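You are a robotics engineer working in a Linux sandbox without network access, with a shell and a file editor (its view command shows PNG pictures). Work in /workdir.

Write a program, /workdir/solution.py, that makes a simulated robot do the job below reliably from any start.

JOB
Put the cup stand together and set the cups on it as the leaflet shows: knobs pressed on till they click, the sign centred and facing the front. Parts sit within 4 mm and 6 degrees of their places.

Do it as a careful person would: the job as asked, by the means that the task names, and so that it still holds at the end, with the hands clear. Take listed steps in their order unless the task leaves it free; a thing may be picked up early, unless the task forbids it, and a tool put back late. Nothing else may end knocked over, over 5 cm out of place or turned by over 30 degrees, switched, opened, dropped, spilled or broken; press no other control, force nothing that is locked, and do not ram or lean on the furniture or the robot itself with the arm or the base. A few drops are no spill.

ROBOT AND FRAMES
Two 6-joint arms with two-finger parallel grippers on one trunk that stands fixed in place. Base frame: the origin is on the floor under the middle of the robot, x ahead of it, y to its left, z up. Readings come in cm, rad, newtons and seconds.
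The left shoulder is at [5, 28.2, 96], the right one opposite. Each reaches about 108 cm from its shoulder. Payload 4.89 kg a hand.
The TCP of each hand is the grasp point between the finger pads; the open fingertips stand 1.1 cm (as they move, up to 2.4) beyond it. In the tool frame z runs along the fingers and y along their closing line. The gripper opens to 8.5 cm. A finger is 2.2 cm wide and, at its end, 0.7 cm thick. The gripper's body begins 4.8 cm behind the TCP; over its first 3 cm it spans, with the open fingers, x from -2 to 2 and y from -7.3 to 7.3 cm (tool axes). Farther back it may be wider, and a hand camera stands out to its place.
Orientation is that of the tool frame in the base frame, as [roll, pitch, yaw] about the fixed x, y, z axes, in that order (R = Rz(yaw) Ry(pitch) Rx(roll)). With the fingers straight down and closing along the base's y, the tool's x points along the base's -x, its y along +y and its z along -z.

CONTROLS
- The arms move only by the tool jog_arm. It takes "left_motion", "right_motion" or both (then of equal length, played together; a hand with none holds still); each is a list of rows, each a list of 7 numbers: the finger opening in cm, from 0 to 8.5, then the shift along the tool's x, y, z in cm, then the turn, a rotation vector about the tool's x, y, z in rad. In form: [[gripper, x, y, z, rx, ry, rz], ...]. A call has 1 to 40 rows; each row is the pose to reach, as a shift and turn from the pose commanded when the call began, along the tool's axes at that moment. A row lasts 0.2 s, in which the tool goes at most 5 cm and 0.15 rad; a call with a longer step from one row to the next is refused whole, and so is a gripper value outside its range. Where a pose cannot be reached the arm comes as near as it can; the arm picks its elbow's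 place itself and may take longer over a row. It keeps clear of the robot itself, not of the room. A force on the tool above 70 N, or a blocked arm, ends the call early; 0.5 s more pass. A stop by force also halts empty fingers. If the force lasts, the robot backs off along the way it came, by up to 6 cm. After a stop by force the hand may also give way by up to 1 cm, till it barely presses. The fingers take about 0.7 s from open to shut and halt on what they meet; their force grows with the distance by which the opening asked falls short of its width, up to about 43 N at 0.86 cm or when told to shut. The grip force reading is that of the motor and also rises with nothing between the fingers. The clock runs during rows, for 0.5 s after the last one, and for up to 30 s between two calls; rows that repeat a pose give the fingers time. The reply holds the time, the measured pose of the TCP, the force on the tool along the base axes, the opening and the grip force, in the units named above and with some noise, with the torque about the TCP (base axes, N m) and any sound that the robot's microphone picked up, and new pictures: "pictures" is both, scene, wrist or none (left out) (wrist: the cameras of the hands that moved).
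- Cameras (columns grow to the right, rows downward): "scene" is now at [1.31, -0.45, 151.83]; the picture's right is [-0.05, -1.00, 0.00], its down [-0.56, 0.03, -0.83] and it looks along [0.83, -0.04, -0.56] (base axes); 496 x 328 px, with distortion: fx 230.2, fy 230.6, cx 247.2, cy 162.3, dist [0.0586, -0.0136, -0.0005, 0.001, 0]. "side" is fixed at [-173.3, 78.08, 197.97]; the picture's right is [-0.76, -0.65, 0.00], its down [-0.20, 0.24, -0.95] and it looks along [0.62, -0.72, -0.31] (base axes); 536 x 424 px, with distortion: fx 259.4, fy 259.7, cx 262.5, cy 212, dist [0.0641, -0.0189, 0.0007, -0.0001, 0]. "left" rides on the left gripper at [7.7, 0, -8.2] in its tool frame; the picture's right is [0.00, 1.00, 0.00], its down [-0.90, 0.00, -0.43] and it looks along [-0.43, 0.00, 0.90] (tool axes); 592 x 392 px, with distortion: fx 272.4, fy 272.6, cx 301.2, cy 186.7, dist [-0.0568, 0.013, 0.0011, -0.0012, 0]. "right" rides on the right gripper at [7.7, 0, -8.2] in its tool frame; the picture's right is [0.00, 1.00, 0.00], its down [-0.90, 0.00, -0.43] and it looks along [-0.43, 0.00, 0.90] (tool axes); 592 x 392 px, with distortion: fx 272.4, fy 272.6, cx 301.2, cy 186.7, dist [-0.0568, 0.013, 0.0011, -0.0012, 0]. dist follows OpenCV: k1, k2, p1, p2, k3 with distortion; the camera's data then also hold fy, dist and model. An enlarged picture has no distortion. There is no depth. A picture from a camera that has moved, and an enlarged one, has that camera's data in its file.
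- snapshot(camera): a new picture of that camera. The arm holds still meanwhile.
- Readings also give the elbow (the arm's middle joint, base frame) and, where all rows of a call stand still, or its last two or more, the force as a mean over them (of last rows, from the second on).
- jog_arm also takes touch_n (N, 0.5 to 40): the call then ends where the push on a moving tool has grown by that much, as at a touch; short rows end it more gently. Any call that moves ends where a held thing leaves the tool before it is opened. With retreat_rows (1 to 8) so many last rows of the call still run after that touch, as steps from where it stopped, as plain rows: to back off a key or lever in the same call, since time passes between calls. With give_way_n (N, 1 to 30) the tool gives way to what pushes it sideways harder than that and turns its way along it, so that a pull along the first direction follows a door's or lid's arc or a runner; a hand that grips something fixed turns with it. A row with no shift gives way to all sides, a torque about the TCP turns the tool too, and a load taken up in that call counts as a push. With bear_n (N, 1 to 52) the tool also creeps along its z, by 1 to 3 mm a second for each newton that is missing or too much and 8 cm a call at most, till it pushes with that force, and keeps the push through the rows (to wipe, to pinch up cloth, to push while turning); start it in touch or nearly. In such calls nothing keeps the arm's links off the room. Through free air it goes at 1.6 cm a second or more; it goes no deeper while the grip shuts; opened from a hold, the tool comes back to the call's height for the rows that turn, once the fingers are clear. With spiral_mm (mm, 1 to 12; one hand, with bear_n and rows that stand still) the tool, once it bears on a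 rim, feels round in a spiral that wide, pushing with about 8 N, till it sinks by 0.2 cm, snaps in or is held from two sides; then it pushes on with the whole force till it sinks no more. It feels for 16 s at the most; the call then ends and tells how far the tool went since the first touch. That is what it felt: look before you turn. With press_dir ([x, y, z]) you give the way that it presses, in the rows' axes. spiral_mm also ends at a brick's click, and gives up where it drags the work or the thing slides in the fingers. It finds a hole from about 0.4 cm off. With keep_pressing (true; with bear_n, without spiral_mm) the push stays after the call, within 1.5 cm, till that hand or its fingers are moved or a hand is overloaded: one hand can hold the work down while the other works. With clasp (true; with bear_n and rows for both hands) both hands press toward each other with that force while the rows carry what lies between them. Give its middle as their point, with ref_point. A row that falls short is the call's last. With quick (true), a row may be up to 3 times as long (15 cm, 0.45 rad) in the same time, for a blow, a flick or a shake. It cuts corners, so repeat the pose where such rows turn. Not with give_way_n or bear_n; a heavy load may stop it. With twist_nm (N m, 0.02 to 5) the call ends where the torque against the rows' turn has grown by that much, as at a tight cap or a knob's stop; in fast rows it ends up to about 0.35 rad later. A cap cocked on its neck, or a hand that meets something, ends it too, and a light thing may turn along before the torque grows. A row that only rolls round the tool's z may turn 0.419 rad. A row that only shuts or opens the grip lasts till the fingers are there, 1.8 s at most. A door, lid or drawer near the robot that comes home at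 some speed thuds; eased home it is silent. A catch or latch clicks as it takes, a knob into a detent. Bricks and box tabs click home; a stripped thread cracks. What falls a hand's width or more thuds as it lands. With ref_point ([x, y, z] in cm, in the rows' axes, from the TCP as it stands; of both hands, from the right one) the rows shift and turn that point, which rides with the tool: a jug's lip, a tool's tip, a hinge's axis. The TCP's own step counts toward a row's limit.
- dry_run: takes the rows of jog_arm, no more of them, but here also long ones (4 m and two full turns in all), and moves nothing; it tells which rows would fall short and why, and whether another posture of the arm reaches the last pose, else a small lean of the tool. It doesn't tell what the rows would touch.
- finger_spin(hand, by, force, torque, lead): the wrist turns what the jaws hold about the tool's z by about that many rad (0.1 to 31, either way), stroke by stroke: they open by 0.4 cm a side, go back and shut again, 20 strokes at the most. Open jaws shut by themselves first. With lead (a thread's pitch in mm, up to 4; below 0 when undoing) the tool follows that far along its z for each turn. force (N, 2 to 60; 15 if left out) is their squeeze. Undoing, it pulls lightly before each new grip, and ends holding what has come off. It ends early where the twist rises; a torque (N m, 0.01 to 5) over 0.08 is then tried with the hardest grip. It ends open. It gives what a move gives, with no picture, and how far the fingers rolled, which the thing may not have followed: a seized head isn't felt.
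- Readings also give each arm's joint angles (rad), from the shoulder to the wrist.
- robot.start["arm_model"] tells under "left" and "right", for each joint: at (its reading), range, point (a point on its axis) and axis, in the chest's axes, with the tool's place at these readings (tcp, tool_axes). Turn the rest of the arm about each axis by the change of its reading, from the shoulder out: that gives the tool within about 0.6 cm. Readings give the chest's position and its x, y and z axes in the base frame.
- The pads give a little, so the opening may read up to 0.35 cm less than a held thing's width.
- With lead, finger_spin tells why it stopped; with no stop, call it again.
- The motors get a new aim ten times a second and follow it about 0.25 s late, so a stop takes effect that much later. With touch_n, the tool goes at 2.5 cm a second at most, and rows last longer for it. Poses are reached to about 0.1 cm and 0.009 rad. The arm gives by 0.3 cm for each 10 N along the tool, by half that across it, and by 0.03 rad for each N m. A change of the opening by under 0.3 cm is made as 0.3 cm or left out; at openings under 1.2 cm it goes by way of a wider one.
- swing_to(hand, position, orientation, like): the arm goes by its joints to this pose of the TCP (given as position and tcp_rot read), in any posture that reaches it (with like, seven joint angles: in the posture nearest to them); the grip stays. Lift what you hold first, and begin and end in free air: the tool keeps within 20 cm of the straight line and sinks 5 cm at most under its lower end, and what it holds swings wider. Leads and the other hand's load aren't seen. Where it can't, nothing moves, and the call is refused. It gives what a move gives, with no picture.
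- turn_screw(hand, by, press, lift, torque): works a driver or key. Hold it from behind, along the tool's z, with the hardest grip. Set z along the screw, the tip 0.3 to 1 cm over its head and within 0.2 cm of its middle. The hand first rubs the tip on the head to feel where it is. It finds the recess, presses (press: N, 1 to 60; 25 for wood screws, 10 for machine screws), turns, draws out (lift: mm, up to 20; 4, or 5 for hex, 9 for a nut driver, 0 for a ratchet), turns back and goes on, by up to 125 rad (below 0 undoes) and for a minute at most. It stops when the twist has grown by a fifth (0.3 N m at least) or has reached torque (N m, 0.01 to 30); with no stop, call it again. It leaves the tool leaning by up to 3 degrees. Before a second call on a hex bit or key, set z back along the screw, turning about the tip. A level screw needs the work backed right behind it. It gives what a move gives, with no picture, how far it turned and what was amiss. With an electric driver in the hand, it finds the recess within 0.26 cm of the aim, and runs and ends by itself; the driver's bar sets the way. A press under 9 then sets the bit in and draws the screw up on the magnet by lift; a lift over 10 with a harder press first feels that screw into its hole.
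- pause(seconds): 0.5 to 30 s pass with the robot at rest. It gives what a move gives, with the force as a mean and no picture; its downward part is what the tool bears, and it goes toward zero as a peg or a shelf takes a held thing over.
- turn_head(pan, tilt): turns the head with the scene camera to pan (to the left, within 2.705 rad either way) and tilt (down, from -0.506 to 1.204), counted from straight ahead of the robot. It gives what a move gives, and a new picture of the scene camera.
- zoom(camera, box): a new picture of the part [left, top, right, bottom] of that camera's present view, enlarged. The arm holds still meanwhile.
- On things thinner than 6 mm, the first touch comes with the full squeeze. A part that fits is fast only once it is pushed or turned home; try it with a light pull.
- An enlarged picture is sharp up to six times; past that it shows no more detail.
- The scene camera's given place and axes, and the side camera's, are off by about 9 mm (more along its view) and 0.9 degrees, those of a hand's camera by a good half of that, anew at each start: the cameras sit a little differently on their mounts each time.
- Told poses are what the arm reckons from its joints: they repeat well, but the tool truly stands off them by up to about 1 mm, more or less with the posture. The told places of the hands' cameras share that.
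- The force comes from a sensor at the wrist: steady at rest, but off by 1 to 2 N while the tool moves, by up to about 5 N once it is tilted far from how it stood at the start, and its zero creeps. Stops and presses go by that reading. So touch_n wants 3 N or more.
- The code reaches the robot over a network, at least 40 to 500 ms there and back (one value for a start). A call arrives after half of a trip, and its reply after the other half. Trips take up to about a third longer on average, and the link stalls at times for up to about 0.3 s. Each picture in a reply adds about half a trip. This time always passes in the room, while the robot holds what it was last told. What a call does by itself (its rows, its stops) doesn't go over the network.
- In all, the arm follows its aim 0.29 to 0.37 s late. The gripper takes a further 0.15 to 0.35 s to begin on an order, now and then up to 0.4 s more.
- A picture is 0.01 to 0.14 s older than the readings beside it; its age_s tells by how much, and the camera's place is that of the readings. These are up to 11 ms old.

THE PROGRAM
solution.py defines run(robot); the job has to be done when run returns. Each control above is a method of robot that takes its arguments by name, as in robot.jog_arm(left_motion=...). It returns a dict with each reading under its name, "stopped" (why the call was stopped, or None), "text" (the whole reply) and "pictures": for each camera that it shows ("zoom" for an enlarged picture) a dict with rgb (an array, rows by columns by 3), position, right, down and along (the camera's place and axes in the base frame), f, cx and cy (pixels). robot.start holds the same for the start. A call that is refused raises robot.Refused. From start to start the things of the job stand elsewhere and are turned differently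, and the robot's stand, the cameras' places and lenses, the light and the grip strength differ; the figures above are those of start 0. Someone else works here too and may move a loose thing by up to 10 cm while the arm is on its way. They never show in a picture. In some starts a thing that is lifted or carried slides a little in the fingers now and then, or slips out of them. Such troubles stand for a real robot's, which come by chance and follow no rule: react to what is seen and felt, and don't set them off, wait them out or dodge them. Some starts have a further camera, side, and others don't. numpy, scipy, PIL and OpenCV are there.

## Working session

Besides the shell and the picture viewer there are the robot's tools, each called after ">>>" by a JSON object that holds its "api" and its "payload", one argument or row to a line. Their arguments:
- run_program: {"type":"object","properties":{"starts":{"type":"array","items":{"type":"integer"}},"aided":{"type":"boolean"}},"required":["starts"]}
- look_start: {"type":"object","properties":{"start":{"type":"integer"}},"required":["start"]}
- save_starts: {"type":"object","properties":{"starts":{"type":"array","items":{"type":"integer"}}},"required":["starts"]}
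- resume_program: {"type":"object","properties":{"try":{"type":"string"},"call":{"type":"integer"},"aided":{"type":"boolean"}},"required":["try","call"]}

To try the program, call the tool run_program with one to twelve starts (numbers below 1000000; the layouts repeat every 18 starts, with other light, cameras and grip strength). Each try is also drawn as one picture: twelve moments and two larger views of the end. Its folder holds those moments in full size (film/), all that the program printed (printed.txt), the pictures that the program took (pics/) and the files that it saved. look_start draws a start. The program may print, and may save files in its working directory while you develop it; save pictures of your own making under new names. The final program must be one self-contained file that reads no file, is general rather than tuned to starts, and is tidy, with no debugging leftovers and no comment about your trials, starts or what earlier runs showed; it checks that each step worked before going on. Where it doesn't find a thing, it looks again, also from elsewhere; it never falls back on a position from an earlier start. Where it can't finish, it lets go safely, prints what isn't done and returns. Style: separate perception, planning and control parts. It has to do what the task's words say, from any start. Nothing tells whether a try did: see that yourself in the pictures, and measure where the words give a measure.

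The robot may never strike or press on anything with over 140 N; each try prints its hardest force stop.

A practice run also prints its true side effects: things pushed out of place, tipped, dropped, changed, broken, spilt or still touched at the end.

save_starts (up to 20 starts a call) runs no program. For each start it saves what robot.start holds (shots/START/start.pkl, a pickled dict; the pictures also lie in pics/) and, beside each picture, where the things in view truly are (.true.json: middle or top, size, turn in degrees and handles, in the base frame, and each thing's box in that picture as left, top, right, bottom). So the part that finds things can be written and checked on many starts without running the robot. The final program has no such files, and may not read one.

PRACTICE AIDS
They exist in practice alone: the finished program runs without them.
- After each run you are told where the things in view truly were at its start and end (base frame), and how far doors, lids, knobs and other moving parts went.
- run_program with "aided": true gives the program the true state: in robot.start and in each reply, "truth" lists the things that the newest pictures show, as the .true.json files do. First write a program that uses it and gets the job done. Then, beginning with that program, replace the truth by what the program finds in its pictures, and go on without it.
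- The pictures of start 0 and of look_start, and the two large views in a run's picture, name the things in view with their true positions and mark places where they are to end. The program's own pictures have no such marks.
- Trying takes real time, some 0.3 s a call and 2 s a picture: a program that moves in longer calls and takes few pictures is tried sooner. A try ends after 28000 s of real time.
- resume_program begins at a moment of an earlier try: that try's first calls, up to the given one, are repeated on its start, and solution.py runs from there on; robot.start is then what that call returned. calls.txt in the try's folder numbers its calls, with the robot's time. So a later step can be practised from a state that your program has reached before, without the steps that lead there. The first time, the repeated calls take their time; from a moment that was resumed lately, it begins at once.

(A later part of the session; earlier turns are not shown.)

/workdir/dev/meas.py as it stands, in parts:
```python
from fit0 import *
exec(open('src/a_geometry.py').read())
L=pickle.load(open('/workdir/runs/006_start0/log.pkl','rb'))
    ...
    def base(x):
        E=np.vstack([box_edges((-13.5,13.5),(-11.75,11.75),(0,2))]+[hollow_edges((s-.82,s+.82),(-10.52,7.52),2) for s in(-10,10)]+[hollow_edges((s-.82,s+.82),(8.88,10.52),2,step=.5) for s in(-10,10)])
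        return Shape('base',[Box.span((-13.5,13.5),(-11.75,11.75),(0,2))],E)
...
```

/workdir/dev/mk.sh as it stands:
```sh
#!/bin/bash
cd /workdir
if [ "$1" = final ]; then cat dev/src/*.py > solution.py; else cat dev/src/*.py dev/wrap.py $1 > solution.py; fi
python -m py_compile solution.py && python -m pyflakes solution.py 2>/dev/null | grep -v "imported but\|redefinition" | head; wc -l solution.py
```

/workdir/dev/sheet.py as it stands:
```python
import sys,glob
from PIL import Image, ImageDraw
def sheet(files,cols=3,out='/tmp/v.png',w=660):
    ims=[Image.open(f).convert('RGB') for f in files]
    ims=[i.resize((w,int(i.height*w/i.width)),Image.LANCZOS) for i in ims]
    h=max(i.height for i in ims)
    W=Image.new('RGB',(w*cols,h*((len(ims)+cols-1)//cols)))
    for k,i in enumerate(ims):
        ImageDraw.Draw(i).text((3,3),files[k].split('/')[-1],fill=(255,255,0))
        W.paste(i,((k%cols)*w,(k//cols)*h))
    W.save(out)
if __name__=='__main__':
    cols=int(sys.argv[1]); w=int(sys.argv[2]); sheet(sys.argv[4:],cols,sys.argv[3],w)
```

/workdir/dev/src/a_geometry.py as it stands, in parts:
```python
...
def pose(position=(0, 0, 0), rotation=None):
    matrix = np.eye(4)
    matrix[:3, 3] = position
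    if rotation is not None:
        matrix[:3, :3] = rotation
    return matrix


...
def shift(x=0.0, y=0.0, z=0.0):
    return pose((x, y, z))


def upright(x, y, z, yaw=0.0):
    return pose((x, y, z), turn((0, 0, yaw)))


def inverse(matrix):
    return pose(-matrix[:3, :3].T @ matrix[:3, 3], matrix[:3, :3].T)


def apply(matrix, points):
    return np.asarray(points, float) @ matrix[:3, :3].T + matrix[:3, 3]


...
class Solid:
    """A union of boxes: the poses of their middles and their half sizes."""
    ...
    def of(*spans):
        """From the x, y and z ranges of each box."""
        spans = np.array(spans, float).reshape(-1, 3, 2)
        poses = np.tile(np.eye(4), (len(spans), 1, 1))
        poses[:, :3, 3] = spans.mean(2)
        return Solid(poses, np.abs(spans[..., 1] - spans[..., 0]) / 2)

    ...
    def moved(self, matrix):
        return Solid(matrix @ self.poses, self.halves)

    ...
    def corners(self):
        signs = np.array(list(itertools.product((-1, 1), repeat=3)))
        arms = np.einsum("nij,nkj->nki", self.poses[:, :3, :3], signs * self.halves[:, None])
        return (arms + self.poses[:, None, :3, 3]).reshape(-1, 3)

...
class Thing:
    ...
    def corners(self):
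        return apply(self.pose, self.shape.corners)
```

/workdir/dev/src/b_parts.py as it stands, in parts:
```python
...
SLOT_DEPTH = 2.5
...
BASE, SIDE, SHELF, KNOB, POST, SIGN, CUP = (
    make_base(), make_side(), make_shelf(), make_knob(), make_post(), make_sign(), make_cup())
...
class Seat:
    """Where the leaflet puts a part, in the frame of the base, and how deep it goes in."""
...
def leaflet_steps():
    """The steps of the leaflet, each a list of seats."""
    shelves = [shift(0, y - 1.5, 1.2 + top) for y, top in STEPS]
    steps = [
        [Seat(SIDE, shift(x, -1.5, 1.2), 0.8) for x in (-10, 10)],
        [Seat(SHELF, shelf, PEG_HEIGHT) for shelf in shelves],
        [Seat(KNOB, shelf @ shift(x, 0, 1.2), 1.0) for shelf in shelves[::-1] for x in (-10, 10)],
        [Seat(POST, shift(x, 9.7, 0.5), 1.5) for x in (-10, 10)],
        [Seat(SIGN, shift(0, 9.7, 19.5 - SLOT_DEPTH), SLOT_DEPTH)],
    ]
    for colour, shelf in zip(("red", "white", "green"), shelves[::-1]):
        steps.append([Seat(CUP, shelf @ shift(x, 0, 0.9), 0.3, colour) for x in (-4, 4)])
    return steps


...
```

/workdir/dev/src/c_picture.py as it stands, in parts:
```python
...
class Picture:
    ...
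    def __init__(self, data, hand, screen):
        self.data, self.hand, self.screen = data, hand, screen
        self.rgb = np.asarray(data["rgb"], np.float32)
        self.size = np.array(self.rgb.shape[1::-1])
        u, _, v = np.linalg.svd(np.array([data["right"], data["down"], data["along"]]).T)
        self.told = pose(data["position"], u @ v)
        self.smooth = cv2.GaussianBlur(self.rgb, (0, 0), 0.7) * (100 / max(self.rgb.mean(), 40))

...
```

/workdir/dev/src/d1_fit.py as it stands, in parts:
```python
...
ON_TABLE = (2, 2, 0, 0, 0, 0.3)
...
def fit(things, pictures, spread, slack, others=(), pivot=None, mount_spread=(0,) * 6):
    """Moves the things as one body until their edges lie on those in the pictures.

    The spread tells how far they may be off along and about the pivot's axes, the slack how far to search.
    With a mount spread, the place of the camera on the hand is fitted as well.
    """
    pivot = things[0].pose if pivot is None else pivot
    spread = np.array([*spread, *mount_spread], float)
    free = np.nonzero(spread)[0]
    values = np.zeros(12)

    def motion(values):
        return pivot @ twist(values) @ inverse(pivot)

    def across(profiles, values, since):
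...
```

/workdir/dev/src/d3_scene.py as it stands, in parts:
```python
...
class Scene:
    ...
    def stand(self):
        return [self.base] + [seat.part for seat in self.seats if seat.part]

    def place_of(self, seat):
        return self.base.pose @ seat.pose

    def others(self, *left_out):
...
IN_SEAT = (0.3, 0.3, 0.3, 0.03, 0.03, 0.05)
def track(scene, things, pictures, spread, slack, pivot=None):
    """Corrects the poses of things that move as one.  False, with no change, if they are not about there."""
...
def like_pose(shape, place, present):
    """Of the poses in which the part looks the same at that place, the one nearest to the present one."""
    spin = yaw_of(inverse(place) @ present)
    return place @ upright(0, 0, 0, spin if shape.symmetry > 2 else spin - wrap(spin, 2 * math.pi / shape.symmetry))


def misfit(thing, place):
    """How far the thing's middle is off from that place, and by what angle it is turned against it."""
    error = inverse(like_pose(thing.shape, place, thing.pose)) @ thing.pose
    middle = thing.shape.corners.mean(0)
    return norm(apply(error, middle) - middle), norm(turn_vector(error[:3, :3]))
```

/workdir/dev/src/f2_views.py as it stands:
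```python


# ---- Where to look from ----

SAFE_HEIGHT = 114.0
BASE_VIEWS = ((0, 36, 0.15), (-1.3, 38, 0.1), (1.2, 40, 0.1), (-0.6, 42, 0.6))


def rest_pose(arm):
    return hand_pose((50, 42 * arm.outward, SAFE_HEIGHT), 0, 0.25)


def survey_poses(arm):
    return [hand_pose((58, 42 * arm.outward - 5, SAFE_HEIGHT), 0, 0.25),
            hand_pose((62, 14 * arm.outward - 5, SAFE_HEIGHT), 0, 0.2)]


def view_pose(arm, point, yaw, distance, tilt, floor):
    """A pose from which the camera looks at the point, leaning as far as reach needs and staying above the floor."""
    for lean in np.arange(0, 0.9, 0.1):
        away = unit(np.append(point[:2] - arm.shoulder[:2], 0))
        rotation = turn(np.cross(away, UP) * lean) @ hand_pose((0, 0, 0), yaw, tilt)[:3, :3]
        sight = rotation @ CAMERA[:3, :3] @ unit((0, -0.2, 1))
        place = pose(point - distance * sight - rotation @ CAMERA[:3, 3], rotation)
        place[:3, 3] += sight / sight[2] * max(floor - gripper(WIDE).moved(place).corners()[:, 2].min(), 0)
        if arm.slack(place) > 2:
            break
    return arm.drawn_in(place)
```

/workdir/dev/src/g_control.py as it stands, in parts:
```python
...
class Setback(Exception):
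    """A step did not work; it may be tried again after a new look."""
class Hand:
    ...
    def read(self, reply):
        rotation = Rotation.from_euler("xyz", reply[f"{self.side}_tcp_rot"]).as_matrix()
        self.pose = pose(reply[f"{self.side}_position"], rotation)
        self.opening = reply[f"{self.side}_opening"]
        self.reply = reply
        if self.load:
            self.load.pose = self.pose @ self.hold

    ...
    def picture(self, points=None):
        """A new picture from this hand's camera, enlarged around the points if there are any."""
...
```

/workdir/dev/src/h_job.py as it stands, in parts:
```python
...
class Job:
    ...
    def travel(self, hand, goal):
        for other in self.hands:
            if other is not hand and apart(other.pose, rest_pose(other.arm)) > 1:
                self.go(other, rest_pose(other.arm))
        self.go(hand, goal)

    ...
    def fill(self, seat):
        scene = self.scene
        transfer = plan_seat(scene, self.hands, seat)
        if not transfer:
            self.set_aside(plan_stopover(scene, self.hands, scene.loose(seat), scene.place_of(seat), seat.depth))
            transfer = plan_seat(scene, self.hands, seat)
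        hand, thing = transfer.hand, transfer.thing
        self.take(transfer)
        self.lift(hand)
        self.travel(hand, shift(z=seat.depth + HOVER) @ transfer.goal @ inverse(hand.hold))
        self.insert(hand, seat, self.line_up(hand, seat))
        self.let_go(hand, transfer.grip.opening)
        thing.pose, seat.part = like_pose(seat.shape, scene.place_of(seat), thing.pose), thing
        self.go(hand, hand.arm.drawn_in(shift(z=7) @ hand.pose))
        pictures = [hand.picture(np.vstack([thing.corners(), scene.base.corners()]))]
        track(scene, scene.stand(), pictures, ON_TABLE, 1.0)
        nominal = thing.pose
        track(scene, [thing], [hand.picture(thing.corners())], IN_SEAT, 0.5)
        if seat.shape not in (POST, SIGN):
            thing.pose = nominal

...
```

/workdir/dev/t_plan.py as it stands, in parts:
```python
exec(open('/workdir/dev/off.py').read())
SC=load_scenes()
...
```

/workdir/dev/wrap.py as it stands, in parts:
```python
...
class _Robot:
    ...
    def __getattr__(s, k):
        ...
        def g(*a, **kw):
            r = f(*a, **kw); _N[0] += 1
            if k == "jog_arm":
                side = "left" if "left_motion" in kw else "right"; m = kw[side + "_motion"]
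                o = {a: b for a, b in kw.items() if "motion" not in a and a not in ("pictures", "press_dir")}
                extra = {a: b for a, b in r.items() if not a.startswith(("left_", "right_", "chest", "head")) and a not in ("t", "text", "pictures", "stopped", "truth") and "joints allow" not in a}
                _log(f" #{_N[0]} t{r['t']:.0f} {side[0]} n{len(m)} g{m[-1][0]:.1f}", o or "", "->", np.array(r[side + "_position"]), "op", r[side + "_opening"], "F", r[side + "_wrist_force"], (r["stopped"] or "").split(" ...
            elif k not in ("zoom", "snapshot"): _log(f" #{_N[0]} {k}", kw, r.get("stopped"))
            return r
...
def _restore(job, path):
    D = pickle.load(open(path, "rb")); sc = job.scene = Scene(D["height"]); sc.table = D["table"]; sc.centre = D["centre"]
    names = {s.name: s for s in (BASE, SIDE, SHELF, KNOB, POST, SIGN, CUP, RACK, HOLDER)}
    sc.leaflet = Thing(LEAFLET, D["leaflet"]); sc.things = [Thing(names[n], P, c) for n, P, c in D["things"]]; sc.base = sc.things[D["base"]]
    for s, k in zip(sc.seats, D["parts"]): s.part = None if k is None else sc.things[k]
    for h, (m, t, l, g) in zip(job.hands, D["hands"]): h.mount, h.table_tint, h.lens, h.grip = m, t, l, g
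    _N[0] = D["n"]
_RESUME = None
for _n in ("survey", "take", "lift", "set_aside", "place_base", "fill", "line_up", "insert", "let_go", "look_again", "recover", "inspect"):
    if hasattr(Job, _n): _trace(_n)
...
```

View /tmp/s.png

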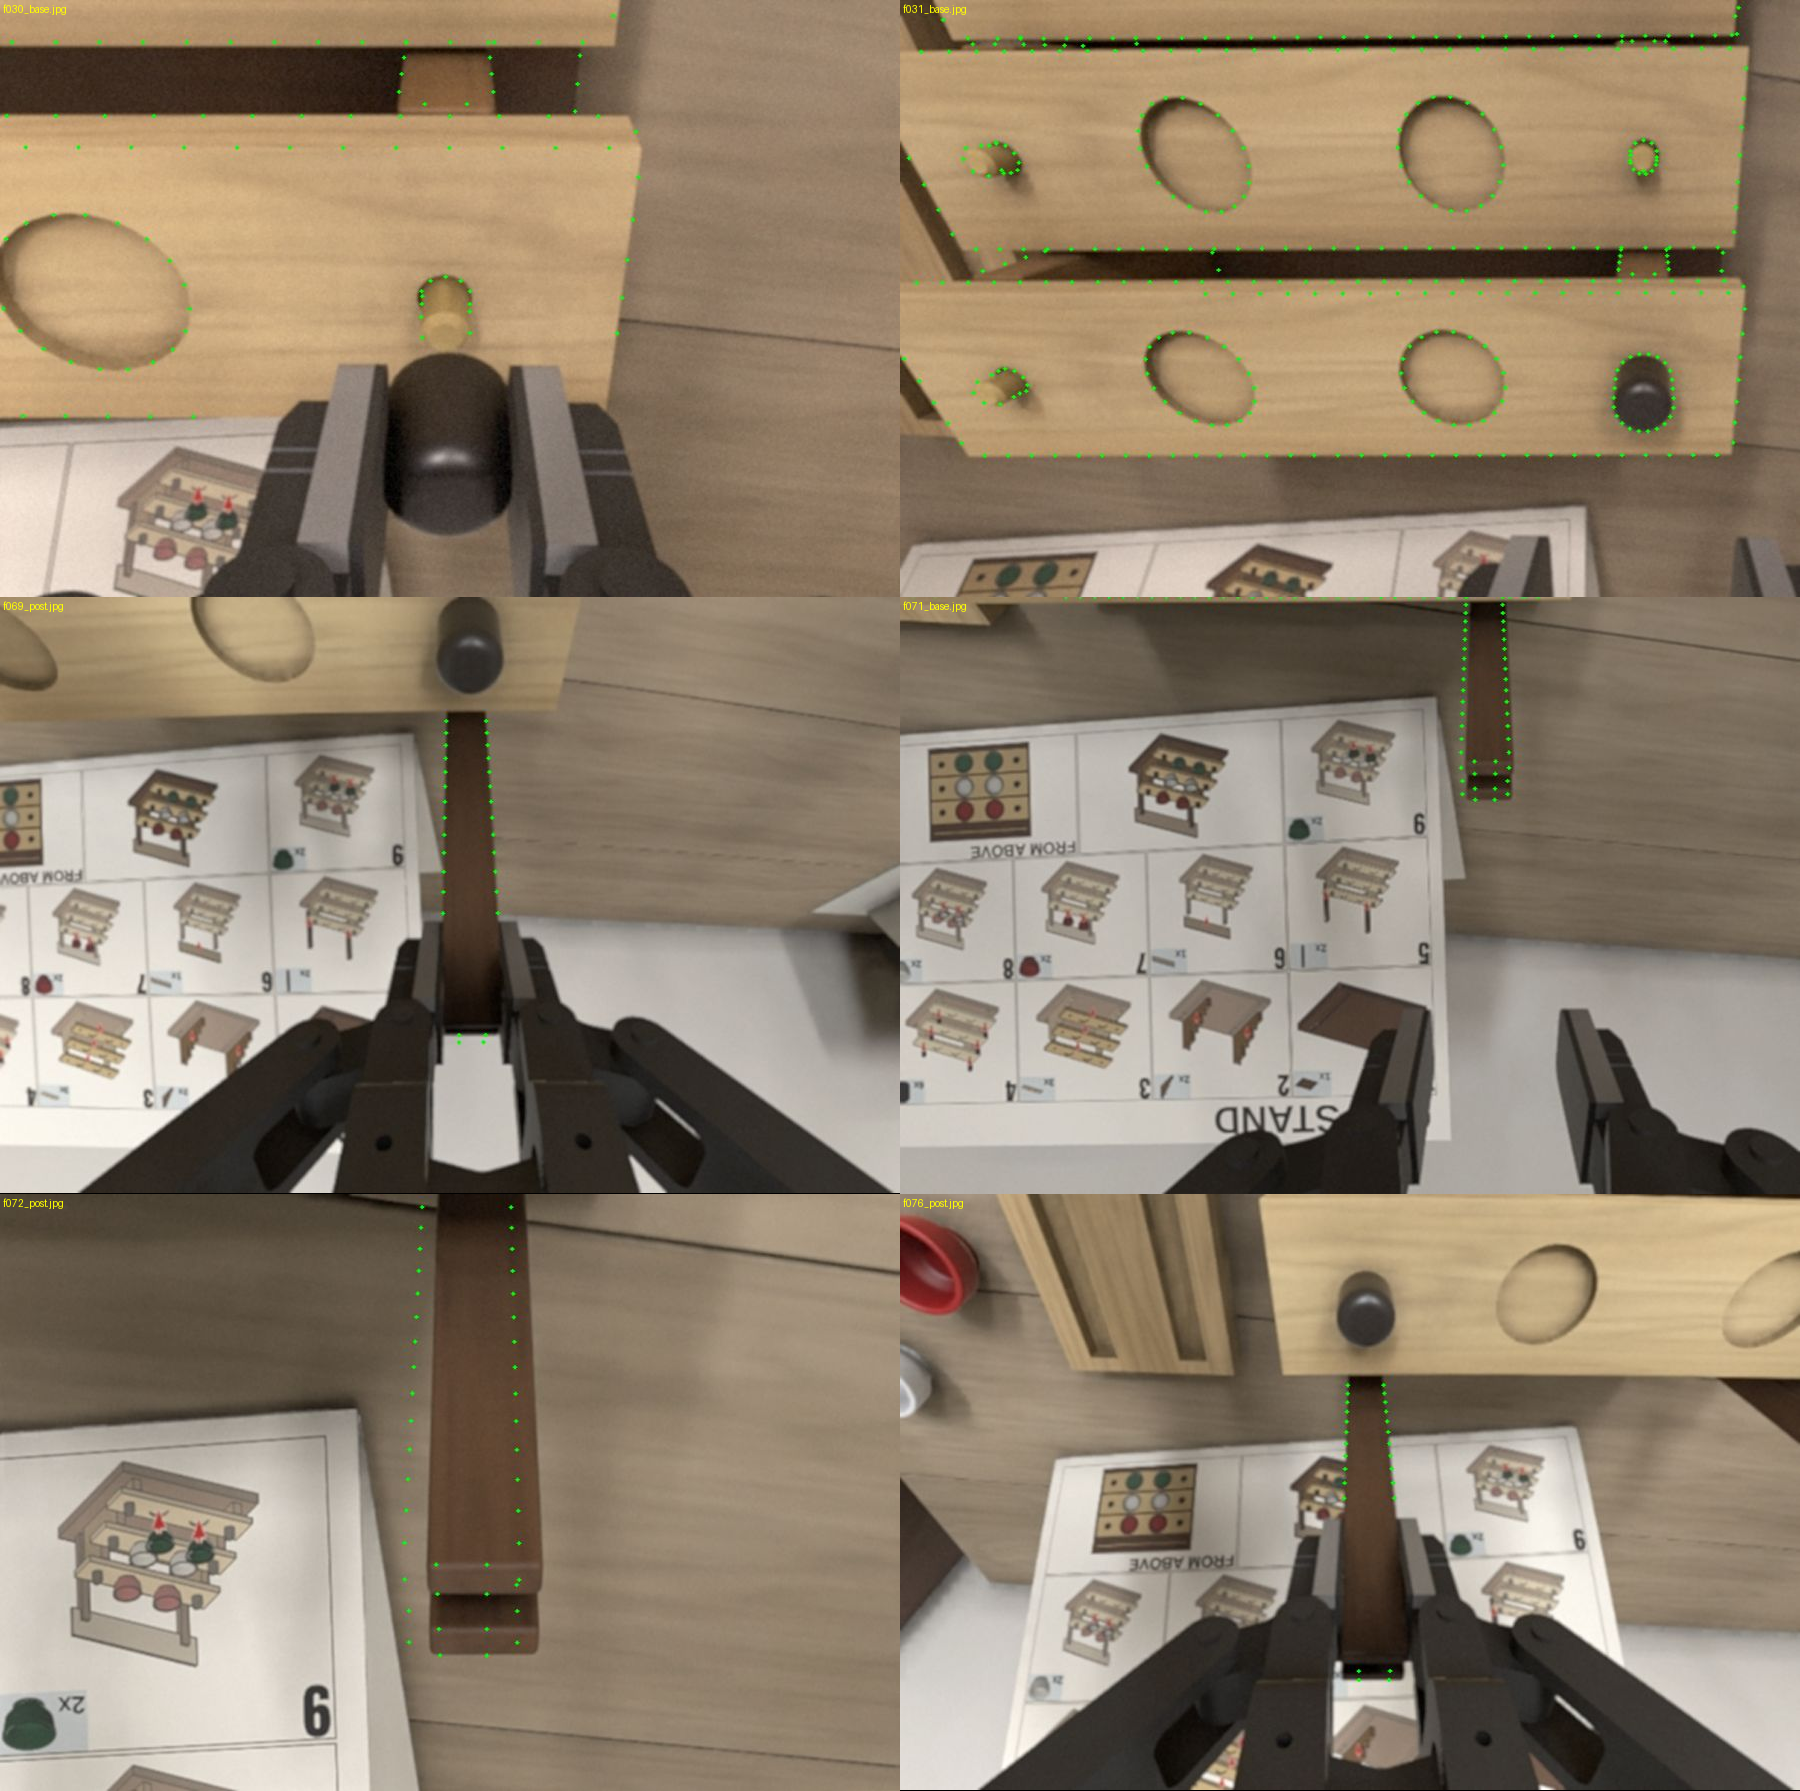

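```bash
cd /workdir/runs/012_start0 && ls pics | grep -E "^25[2-5]"; for f in pics/25[34]_*.json; do cat $f; echo; done; sed -n '252,255p' calls.txt
```

```text
254_zoom.json
254_zoom.png
255_zoom.json
255_zoom.png
{"position": [66.56, 5.01, 98.24], "right": [-0.1371, 0.9905, 0.0031], "down": [0.9075, 0.1244, 0.4012], "along": [0.397, 0.0578, -0.916], "f": 429.5, "cx": 489.2, "cy": 159.7, "age_s": 0.05}
252 494.8 s jog_arm
253 494.9 s zoom
254 495.2 s zoom
255 499.1 s jog_arm
```

```bash
cd /workdir/runs/012_start0 && ls pics | tail -22 | tr '\n' ' '; for f in $(ls pics/*.json | tail -7); do echo $f; cat $f | cut -c1-330; echo; done
```

```text
264_zoom.json 264_zoom.png 266_zoom.json 266_zoom.png 275_zoom.json 275_zoom.png 276_zoom.json 276_zoom.png 278_zoom.json 278_zoom.png 284_right.json 284_right.png 292_zoom.json 292_zoom.png 293_zoom.json 293_zoom.png 295_zoom.json 295_zoom.png 302_zoom.json 302_zoom.png 304_right.json 304_right.png pics/278_zoom.json
{"position": [63.92, -29.57, 98.39], "right": [-0.0722, 0.9974, 0.0003], "down": [0.5011, 0.036, 0.8646], "along": [0.8624, 0.0625, -0.5024], "f": 435.2, "cx": 298.6, "cy": 314.1, "age_s": 0.046}

pics/284_right.json
{"position": [79.77, 6.88, 96.74], "right": [-0.1281, 0.9918, 0.0037], "down": [0.4986, 0.0612, 0.8647], "along": [0.8573, 0.1126, -0.5023], "f": 272.4, "cx": 301.2, "cy": 186.7, "fy": 272.6, "dist": [-0.0568, 0.013, 0.0011, -0.0012, 0], "model": "radial", "age_s": 0.022}

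pics/292_zoom.json
{"position": [79.83, 7.03, 105.55], "right": [-0.1269, 0.9919, -0.0042], "down": [0.5062, 0.0684, 0.8597], "along": [0.8531, 0.107, -0.5109], "f": 325.3, "cx": 382.4, "cy": 237.6, "age_s": 0.03}

pics/293_zoom.json
{"position": [79.83, 7.03, 105.54], "right": [-0.1269, 0.9919, -0.0042], "down": [0.5058, 0.0683, 0.86], "along": [0.8533, 0.107, -0.5105], "f": 778.2, "cx": 306.0, "cy": 551.8, "age_s": 0.054}

pics/295_zoom.json
{"position": [65.05, -24.14, 100.55], "right": [-0.0758, 0.9971, 0.0065], "down": [0.7338, 0.0514, 0.6774], "along": [0.675, 0.0561, -0.7356], "f": 525.0, "cx": 291.4, "cy": 271.1, "age_s": 0.039}

pics/302_zoom.json
{"position": [83.37, -12.9, 98.86], "right": [-0.1274, 0.9918, -0.0008], "down": [0.7303, 0.0944, 0.6766], "along": [0.6711, 0.0856, -0.7364], "f": 303.5, "cx": 296.1, "cy": 202.0, "age_s": 0.053}

pics/304_right.json
{"position": [83.71, -12.63, 98.71], "right": [-0.1274, 0.9918, -0.0007], "down": [0.7303, 0.0943, 0.6767], "along": [0.6712, 0.0857, -0.7364], "f": 272.4, "cx": 301.2, "cy": 186.7, "fy": 272.6, "dist": [-0.0568, 0.013, 0.0011, -0.0012, 0], "model": "radial", "age_s": 0.033}
```

```bash
cd /workdir/runs/012_start0 && python ../../dev/sheet.py 2 800 /tmp/s.png pics/292_zoom.png pics/293_zoom.png pics/302_zoom.png pics/304_right.png
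```

```text
(no output)
```

View /tmp/s.png

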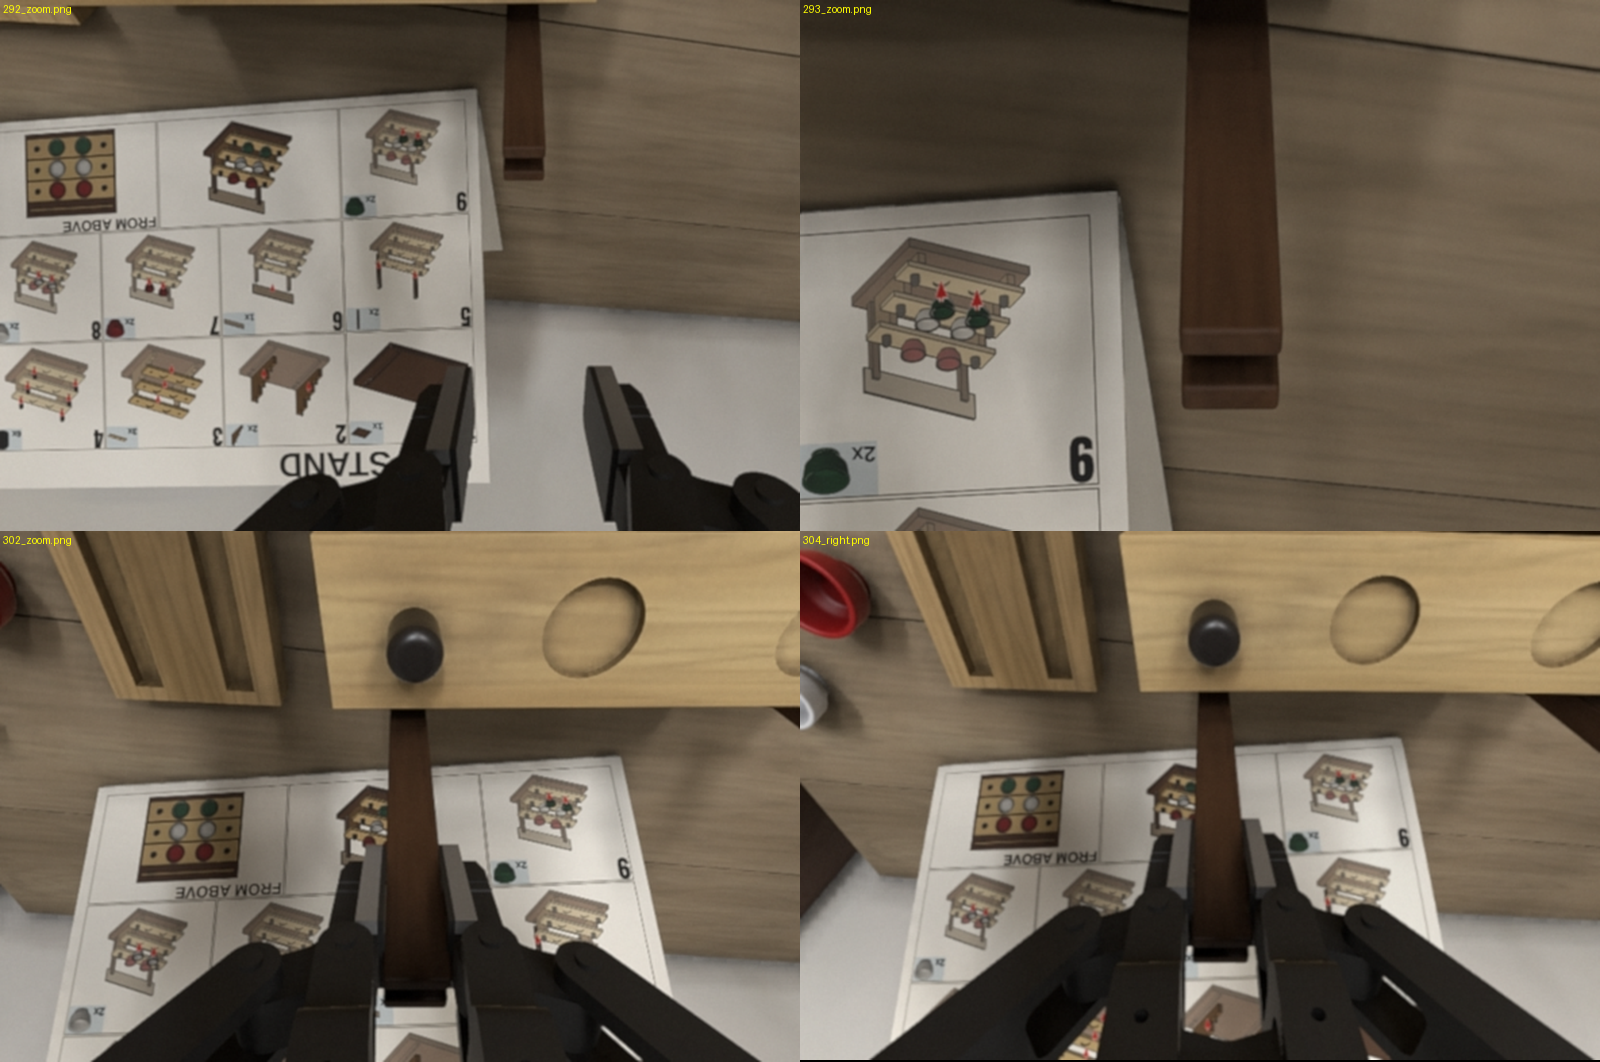

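```bash
cd /workdir && python - <<'EOF'
def sub(p,*pairs):
    p='/workdir/dev/'+p; s=open(p).read()
    for a,b in pairs:
        assert a in s,(p,a)
        s=s.replace(a,b)
    open(p,'w').write(s)
sub('src/a_geometry.py',('''def apply(matrix''','''def rigid(matrix):
    """The pose without the skew that rounding leaves."""
    u, _, v = np.linalg.svd(matrix[:3, :3])
    return pose(matrix[:3, 3], u @ v)


def apply(matrix'''))
sub('src/c_picture.py',('''        u, _, v = np.linalg.svd(np.array([data["right"], data["down"], data["along"]]).T)
        self.told = pose(data["position"], u @ v)
''','''        self.told = rigid(pose(data["position"], np.array([data["right"], data["down"], data["along"]]).T))
'''))
sub('src/d1_fit.py',('pivot = things[0].pose if pivot is None else pivot','pivot = rigid(things[0].pose if pivot is None else pivot)'))
sub('src/b_parts.py',('Seat(POST, shift(x, 9.7, 0.5), 1.5)','Seat(POST, shift(x, 9.7, 0.4), 1.6)'),('19.5 - SLOT_DEPTH','19.4 - SLOT_DEPTH'))
sub('src/d3_scene.py',('''        return self.base.pose @ seat.pose
''','''        """The seat's pose in the room.  The sign's follows the slots, as the posts have some play."""
        place = self.base.pose @ seat.pose
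        slots = [apply(inverse(place) @ thing.pose, (0, 0, 18.5)) for thing in self.stand() if thing.shape is POST]
        if seat.shape is SIGN and len(slots) == 2:
            (x0, y0, _), (x1, y1, _) = slots
            return place @ upright(0, (y0 + y1) / 2, 0, math.atan((y1 - y0) / (x1 - x0)))
        return place
'''))
s=open('dev/src/h_job.py').read()
a=s.index('        thing.pose, seat.part = like_pose'); b=s.index('    def do')
s=s[:a]+'''        thing.pose = like_pose(seat.shape, scene.place_of(seat), thing.pose)
        self.check_seat(hand, seat, thing)

    def look_at(self, hand, points, yaw, distance, tilt):
        floor = max(thing.corners()[:, 2].max() for thing in self.scene.things) + 2
        self.travel(hand, view_pose(hand.arm, points.mean(0), yaw * hand.arm.outward, distance, tilt, floor))
        return hand.picture(points)

    def check_seat(self, hand, seat, thing):
        scene = self.scene
        points = np.vstack([thing.corners(), Solid.of(((-7, 7), (-7, 7), (0, 0))).moved(thing.pose).corners()])
        pictures = [self.look_at(hand, points, *view) for view in CHECK_VIEWS[:2 if seat.shape in (POST, SIGN) else 1]]
        if not track(scene, scene.stand(), pictures, ON_TABLE, 1.0):
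            raise Setback("the stand is not where it was")
        place = thing.pose = like_pose(seat.shape, scene.place_of(seat), thing.pose)
        if not track(scene, [thing], pictures, IN_SEAT, 0.5):
            raise Setback(f"the {seat.name} is not in its seat")
        off, angle = misfit(thing, place)
        if off > 0.35 or angle > 0.07:
            raise Setback(f"the {seat.name} sits badly")
        if seat.shape not in (POST, SIGN):
            thing.pose = place
        seat.part = thing

'''+s[b:]
open('dev/src/h_job.py','w').write(s)
sub('src/f2_views.py',('BASE_VIEWS =','CHECK_VIEWS = ((0, 28, 0.2), (-1.2, 30, 0.2))\nBASE_VIEWS ='))
sub('wrap.py',('''and "joints allow" not in a}''','''and "joints allow" not in a and "stopped in" not in a}'''),('"let_go", ','"let_go", "check_seat", '),
 ('Thing(names[n], P, c)','Thing(names[n], rigid(P), c)'))
EOF
echo '_RESUME="/workdir/runs/012_start0/state_219.pkl"' > dev/res.py; dev/mk.sh dev/res.py
```

```text
1729 solution.py
```

>>> {"api": "resume_program", "payload": {
  "try": "012_start0",
  "call": 219
}}

```text
start 0: the program ran to its end; ended at 571 s after 68 calls; force stops 0; side effects: stand sign is still touched; picture: runs/013_start0/film.png
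truly, at the start (base frame, cm): cup stand base middle [84.8, -2.9, 74.0], turned -96.0 degrees; stepped side middle [87.8, -22.4, 80.6], turned -86.0 degrees; sign post middle [74.8, -23.3, 83.0], turned -86.0 degrees; stepped side middle [88.2, -28.0, 80.6], turned -86.0 degrees; sign post middle [75.3, -28.9, 83.0], turned -86.0 degrees; stand shelf middle [77.2, 17.2, 73.6], turned -1.0 degrees; green sipping cup middle [72.4, -36.8, 74.6], turned -6.0 degrees; green sipping cup middle [84.0, -46.9, 74.6], turned -179.0 degrees; stand shelf middle [81.9, 27.3, 73.6], turned -4.0 degrees; white sipping cup middle [82.4, -36.5, 74.6], turned -169.0 degrees; white sipping cup middle [100.6, -43.1, 74.6], turned -2.0 degrees; stand shelf middle [75.7, 37.9, 73.6], turned -10.0 degrees; red sipping cup middle [92.7, -36.1, 74.6], turned -179.0 degrees; red sipping cup middle [75.5, -45.8, 74.6], turned 163.0 degrees; cup sign middle [64.4, -35.0, 76.3], turned -85.0 degrees; black knob middle [63.3, 6.9, 74.0], turned -104.0 degrees
truly, at the end (base frame, cm): cup stand base middle [82.7, -2.9, 74.0], turned -83.0 degrees; stepped side middle [79.9, 6.9, 80.3], turned -83.0 degrees; sign post middle [93.6, -11.5, 82.9], turned -82.0 degrees; stepped side middle [82.5, -12.9, 80.3], turned -83.0 degrees; sign post middle [90.9, 8.3, 82.9], turned -82.0 degrees; stand shelf middle [87.1, -2.3, 84.8], turned -82.0 degrees; green sipping cup middle [72.4, -36.8, 74.6], turned -6.0 degrees; green sipping cup middle [84.0, -46.9, 74.6], turned -179.0 degrees; stand shelf middle [81.2, -3.0, 81.3], turned -82.0 degrees; white sipping cup middle [82.4, -36.5, 74.6], turned -169.0 degrees; white sipping cup middle [100.6, -43.1, 74.6], turned -2.0 degrees; stand shelf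 middle [75.3, -3.8, 77.8], turned -83.0 degrees; red sipping cup middle [92.7, -36.1, 74.6], turned -179.0 degrees; red sipping cup middle [75.5, -45.8, 74.6], turned 163.0 degrees; cup sign middle [92.3, -1.6, 92.9], turned -82.0 degrees; black knob middle [88.5, -12.1, 86.4], turned -127.0 degrees
Not done: the sign does not go in
calls 287 real 170 setbacks ['#287 the sign does not go in']
```

```bash
cd /workdir/runs/013_start0 && cut -c1-170 dev.log | grep -v "^ #.*n[0-9]* g[0-9.]*  -> " ; python ../../dev/sheet.py 2 900 /tmp/s.png $(ls f0*post* | sed -n '3p;6p') $(ls f0* | tail -5)
```

```text
FILL knob [10.  -7.5  5.4]
TAKE knob right cost 3.3 grip [0.   0.   2.64] tilt 0.00
  f001_knob #221 sup 1.00 n 24 d [ 0.   -0.06  0.    0.    0.   -2.86] OK
 #223 t438 r n7 g3.5 {'touch_n': 5.0} -> [66.96  7.62 75.63] op 3.47 F [-0.3, 0.1, 0.0]  
LIFT
LINE_UP knob [10.  -7.5  5.4]
  f002_knob #227 sup 1.00 n 8 d [-0.    0.01  0.1  -0.03 -1.74 -0.  ] OK
  f003_base #227 sup 0.93 n 61 d [ 0.01 -0.01  0.    0.    0.   -0.02] OK
  f004_knob #229 sup 1.00 n 8 d [ 0.03  0.02 -0.01 -0.04 -0.49 -0.  ] OK
  f005_base #229 sup 0.93 n 58 d [ 0.01  0.01  0.    0.    0.   -0.02] OK
INSERT knob [10.  -7.5  5.4] [ 76.52 -13.75  81.11]
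 #232 t454 r n11 g0.0 {'touch_n': 5.0} -> [ 76.51 -13.74  81.16] op 1.76 F [-0.2, 0.1, 1.4] stopped in row 11 (right hand): TOUCH 
 #233 t456 r n10 g0.0 {'bear_n': 45} -> [ 76.63 -13.7   80.81] op 1.76 F [-10.9, -4.4, 45.8]  {'heard': 'snap'}
LET_GO
CHECK_SEAT knob [10.  -7.5  5.4]
  f006_base #237 sup 0.86 n 176 d [-0.05  0.03  0.    0.    0.    0.13] OK
  f007_knob #237 sup 1.00 n 15 d [ 0.04  0.03 -0.08  0.13 -0.07  0.13] OK
  misfit [0. 0.]
FILL post [-10.    9.7   0.4]
TAKE post right cost 4.1 grip [-0.   -0.34 17.99] tilt 0.60
  f008_post #239 sup 0.98 n 63 d [ 0.06 -0.11  0.    0.    0.   -1.49] OK
 #241 t472 r n6 g3.3 {'touch_n': 5.0} -> [ 74.82 -28.96  91.47] op 3.23 F [1.7, -1.4, 0.9]  
LIFT
LINE_UP post [-10.    9.7   0.4]
  f009_post #245 sup 0.93 n 30 d [ 0.09 -0.01 -0.03 -0.08 -0.83  0.05] OK
  f010_base #245 sup 0.95 n 60 d [ 0.06 -0.02  0.    0.    0.   -0.17] OK
INSERT post [-10.    9.7   0.4] [90.69  8.33 91.4 ]
 #248 t490 r n16 g0.0 {'touch_n': 5.0} -> [90.72  8.32 91.61] op 1.6 F [2.0, -1.8, 2.2] stopped in row 16 (right hand): TOUCH 
 #249 t492 r n5 g0.0 {'bear_n': 12} -> [90.62  8.33 91.61] op 1.6 F [1.4, -3.0, 11.4]  
LET_GO
CHECK_SEAT post [-10.    9.7   0.4]
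  f011_base #255 sup 0.78 n 390 d [-0.03 -0.02  0.    0.    0.   -0.12] OK
  f012_post #255 sup 0.98 n 92 d [ 0.   -0.11  0.   -0.24  0.12 -0.21] OK
  misfit [0.08 0.34]
FILL post [10.   9.7  0.4]
TAKE post right cost 1.7 grip [-0.   -0.18 17.07] tilt 0.30
  f013_post #257 sup 0.98 n 63 d [ 0.04 -0.08  0.    0.    0.   -1.19] OK
 #259 t511 r n7 g3.3 {'touch_n': 5.0} -> [ 74.51 -23.28  90.56] op 3.28 F [0.9, -0.7, 0.3]  
LIFT
LINE_UP post [10.   9.7  0.4]
  f014_post #263 sup 0.96 n 25 d [-0.02 -0.   -0.07  0.02 -0.68 -0.01] OK
  f015_base #263 sup 0.89 n 88 d [0.06 0.1  0.   0.   0.   0.21] OK
INSERT post [10.   9.7  0.4] [ 93.4  -11.53  90.38]
 #266 t528 r n16 g0.0 {'touch_n': 5.0} -> [ 93.46 -11.54  90.44] op 1.6 F [1.8, -1.1, 1.4] stopped in row 16 (right hand): TOUCH 
LET_GO
CHECK_SEAT post [10.   9.7  0.4]
  f016_base #272 sup 0.72 n 450 d [-0.1  -0.01  0.    0.    0.   -0.01] OK
  f017_post #272 sup 0.92 n 108 d [ 0.03 -0.12  0.01 -0.17  0.04 -0.31] OK
  misfit [0.1  0.36]
FILL sign [ 0.   9.7 16.9]
TAKE sign left cost 6.0 grip [-4.4   0.    4.03] tilt 0.75
  f018_sign #275 sup 1.00 n 63 d [-0.05  0.14  0.    0.    0.    0.53] OK
 #277 t551 l n6 g2.2 {'touch_n': 5.0} -> [ 64.15 -30.44  77.62] op 2.24 F [-0.4, -2.4, -0.7]  
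LIFT
LINE_UP sign [ 0.   9.7 16.9]
  f019_sign #281 sup 0.97 n 12 d [-0.02  0.03  0.02  0.25  2.13  0.2 ] OK
  f020_base #281 sup 0.88 n 205 d [-0.    0.07  0.    0.    0.   -0.05] OK
  f021_sign #283 sup 1.00 n 12 d [-0.02  0.01  0.03  0.11  0.95  0.02] OK
  f022_base #283 sup 0.90 n 196 d [-0.02  0.02  0.    0.    0.    0.03] OK
INSERT sign [ 0.   9.7 16.9] [91.67  2.95 93.92]
 #286 t569 l n22 g0.0 {'touch_n': 5.0} -> [91.62  2.95 94.42] op 0.48 F [-0.1, -2.2, 0.8] stopped in row 20 (left hand): TOUCH 
 #287 t571 l n5 g0.0 {'bear_n': 12} -> [91.62  2.92 94.38] op 0.48 F [-0.5, -2.5, 11.8]  
SETBACK the sign does not go in
```

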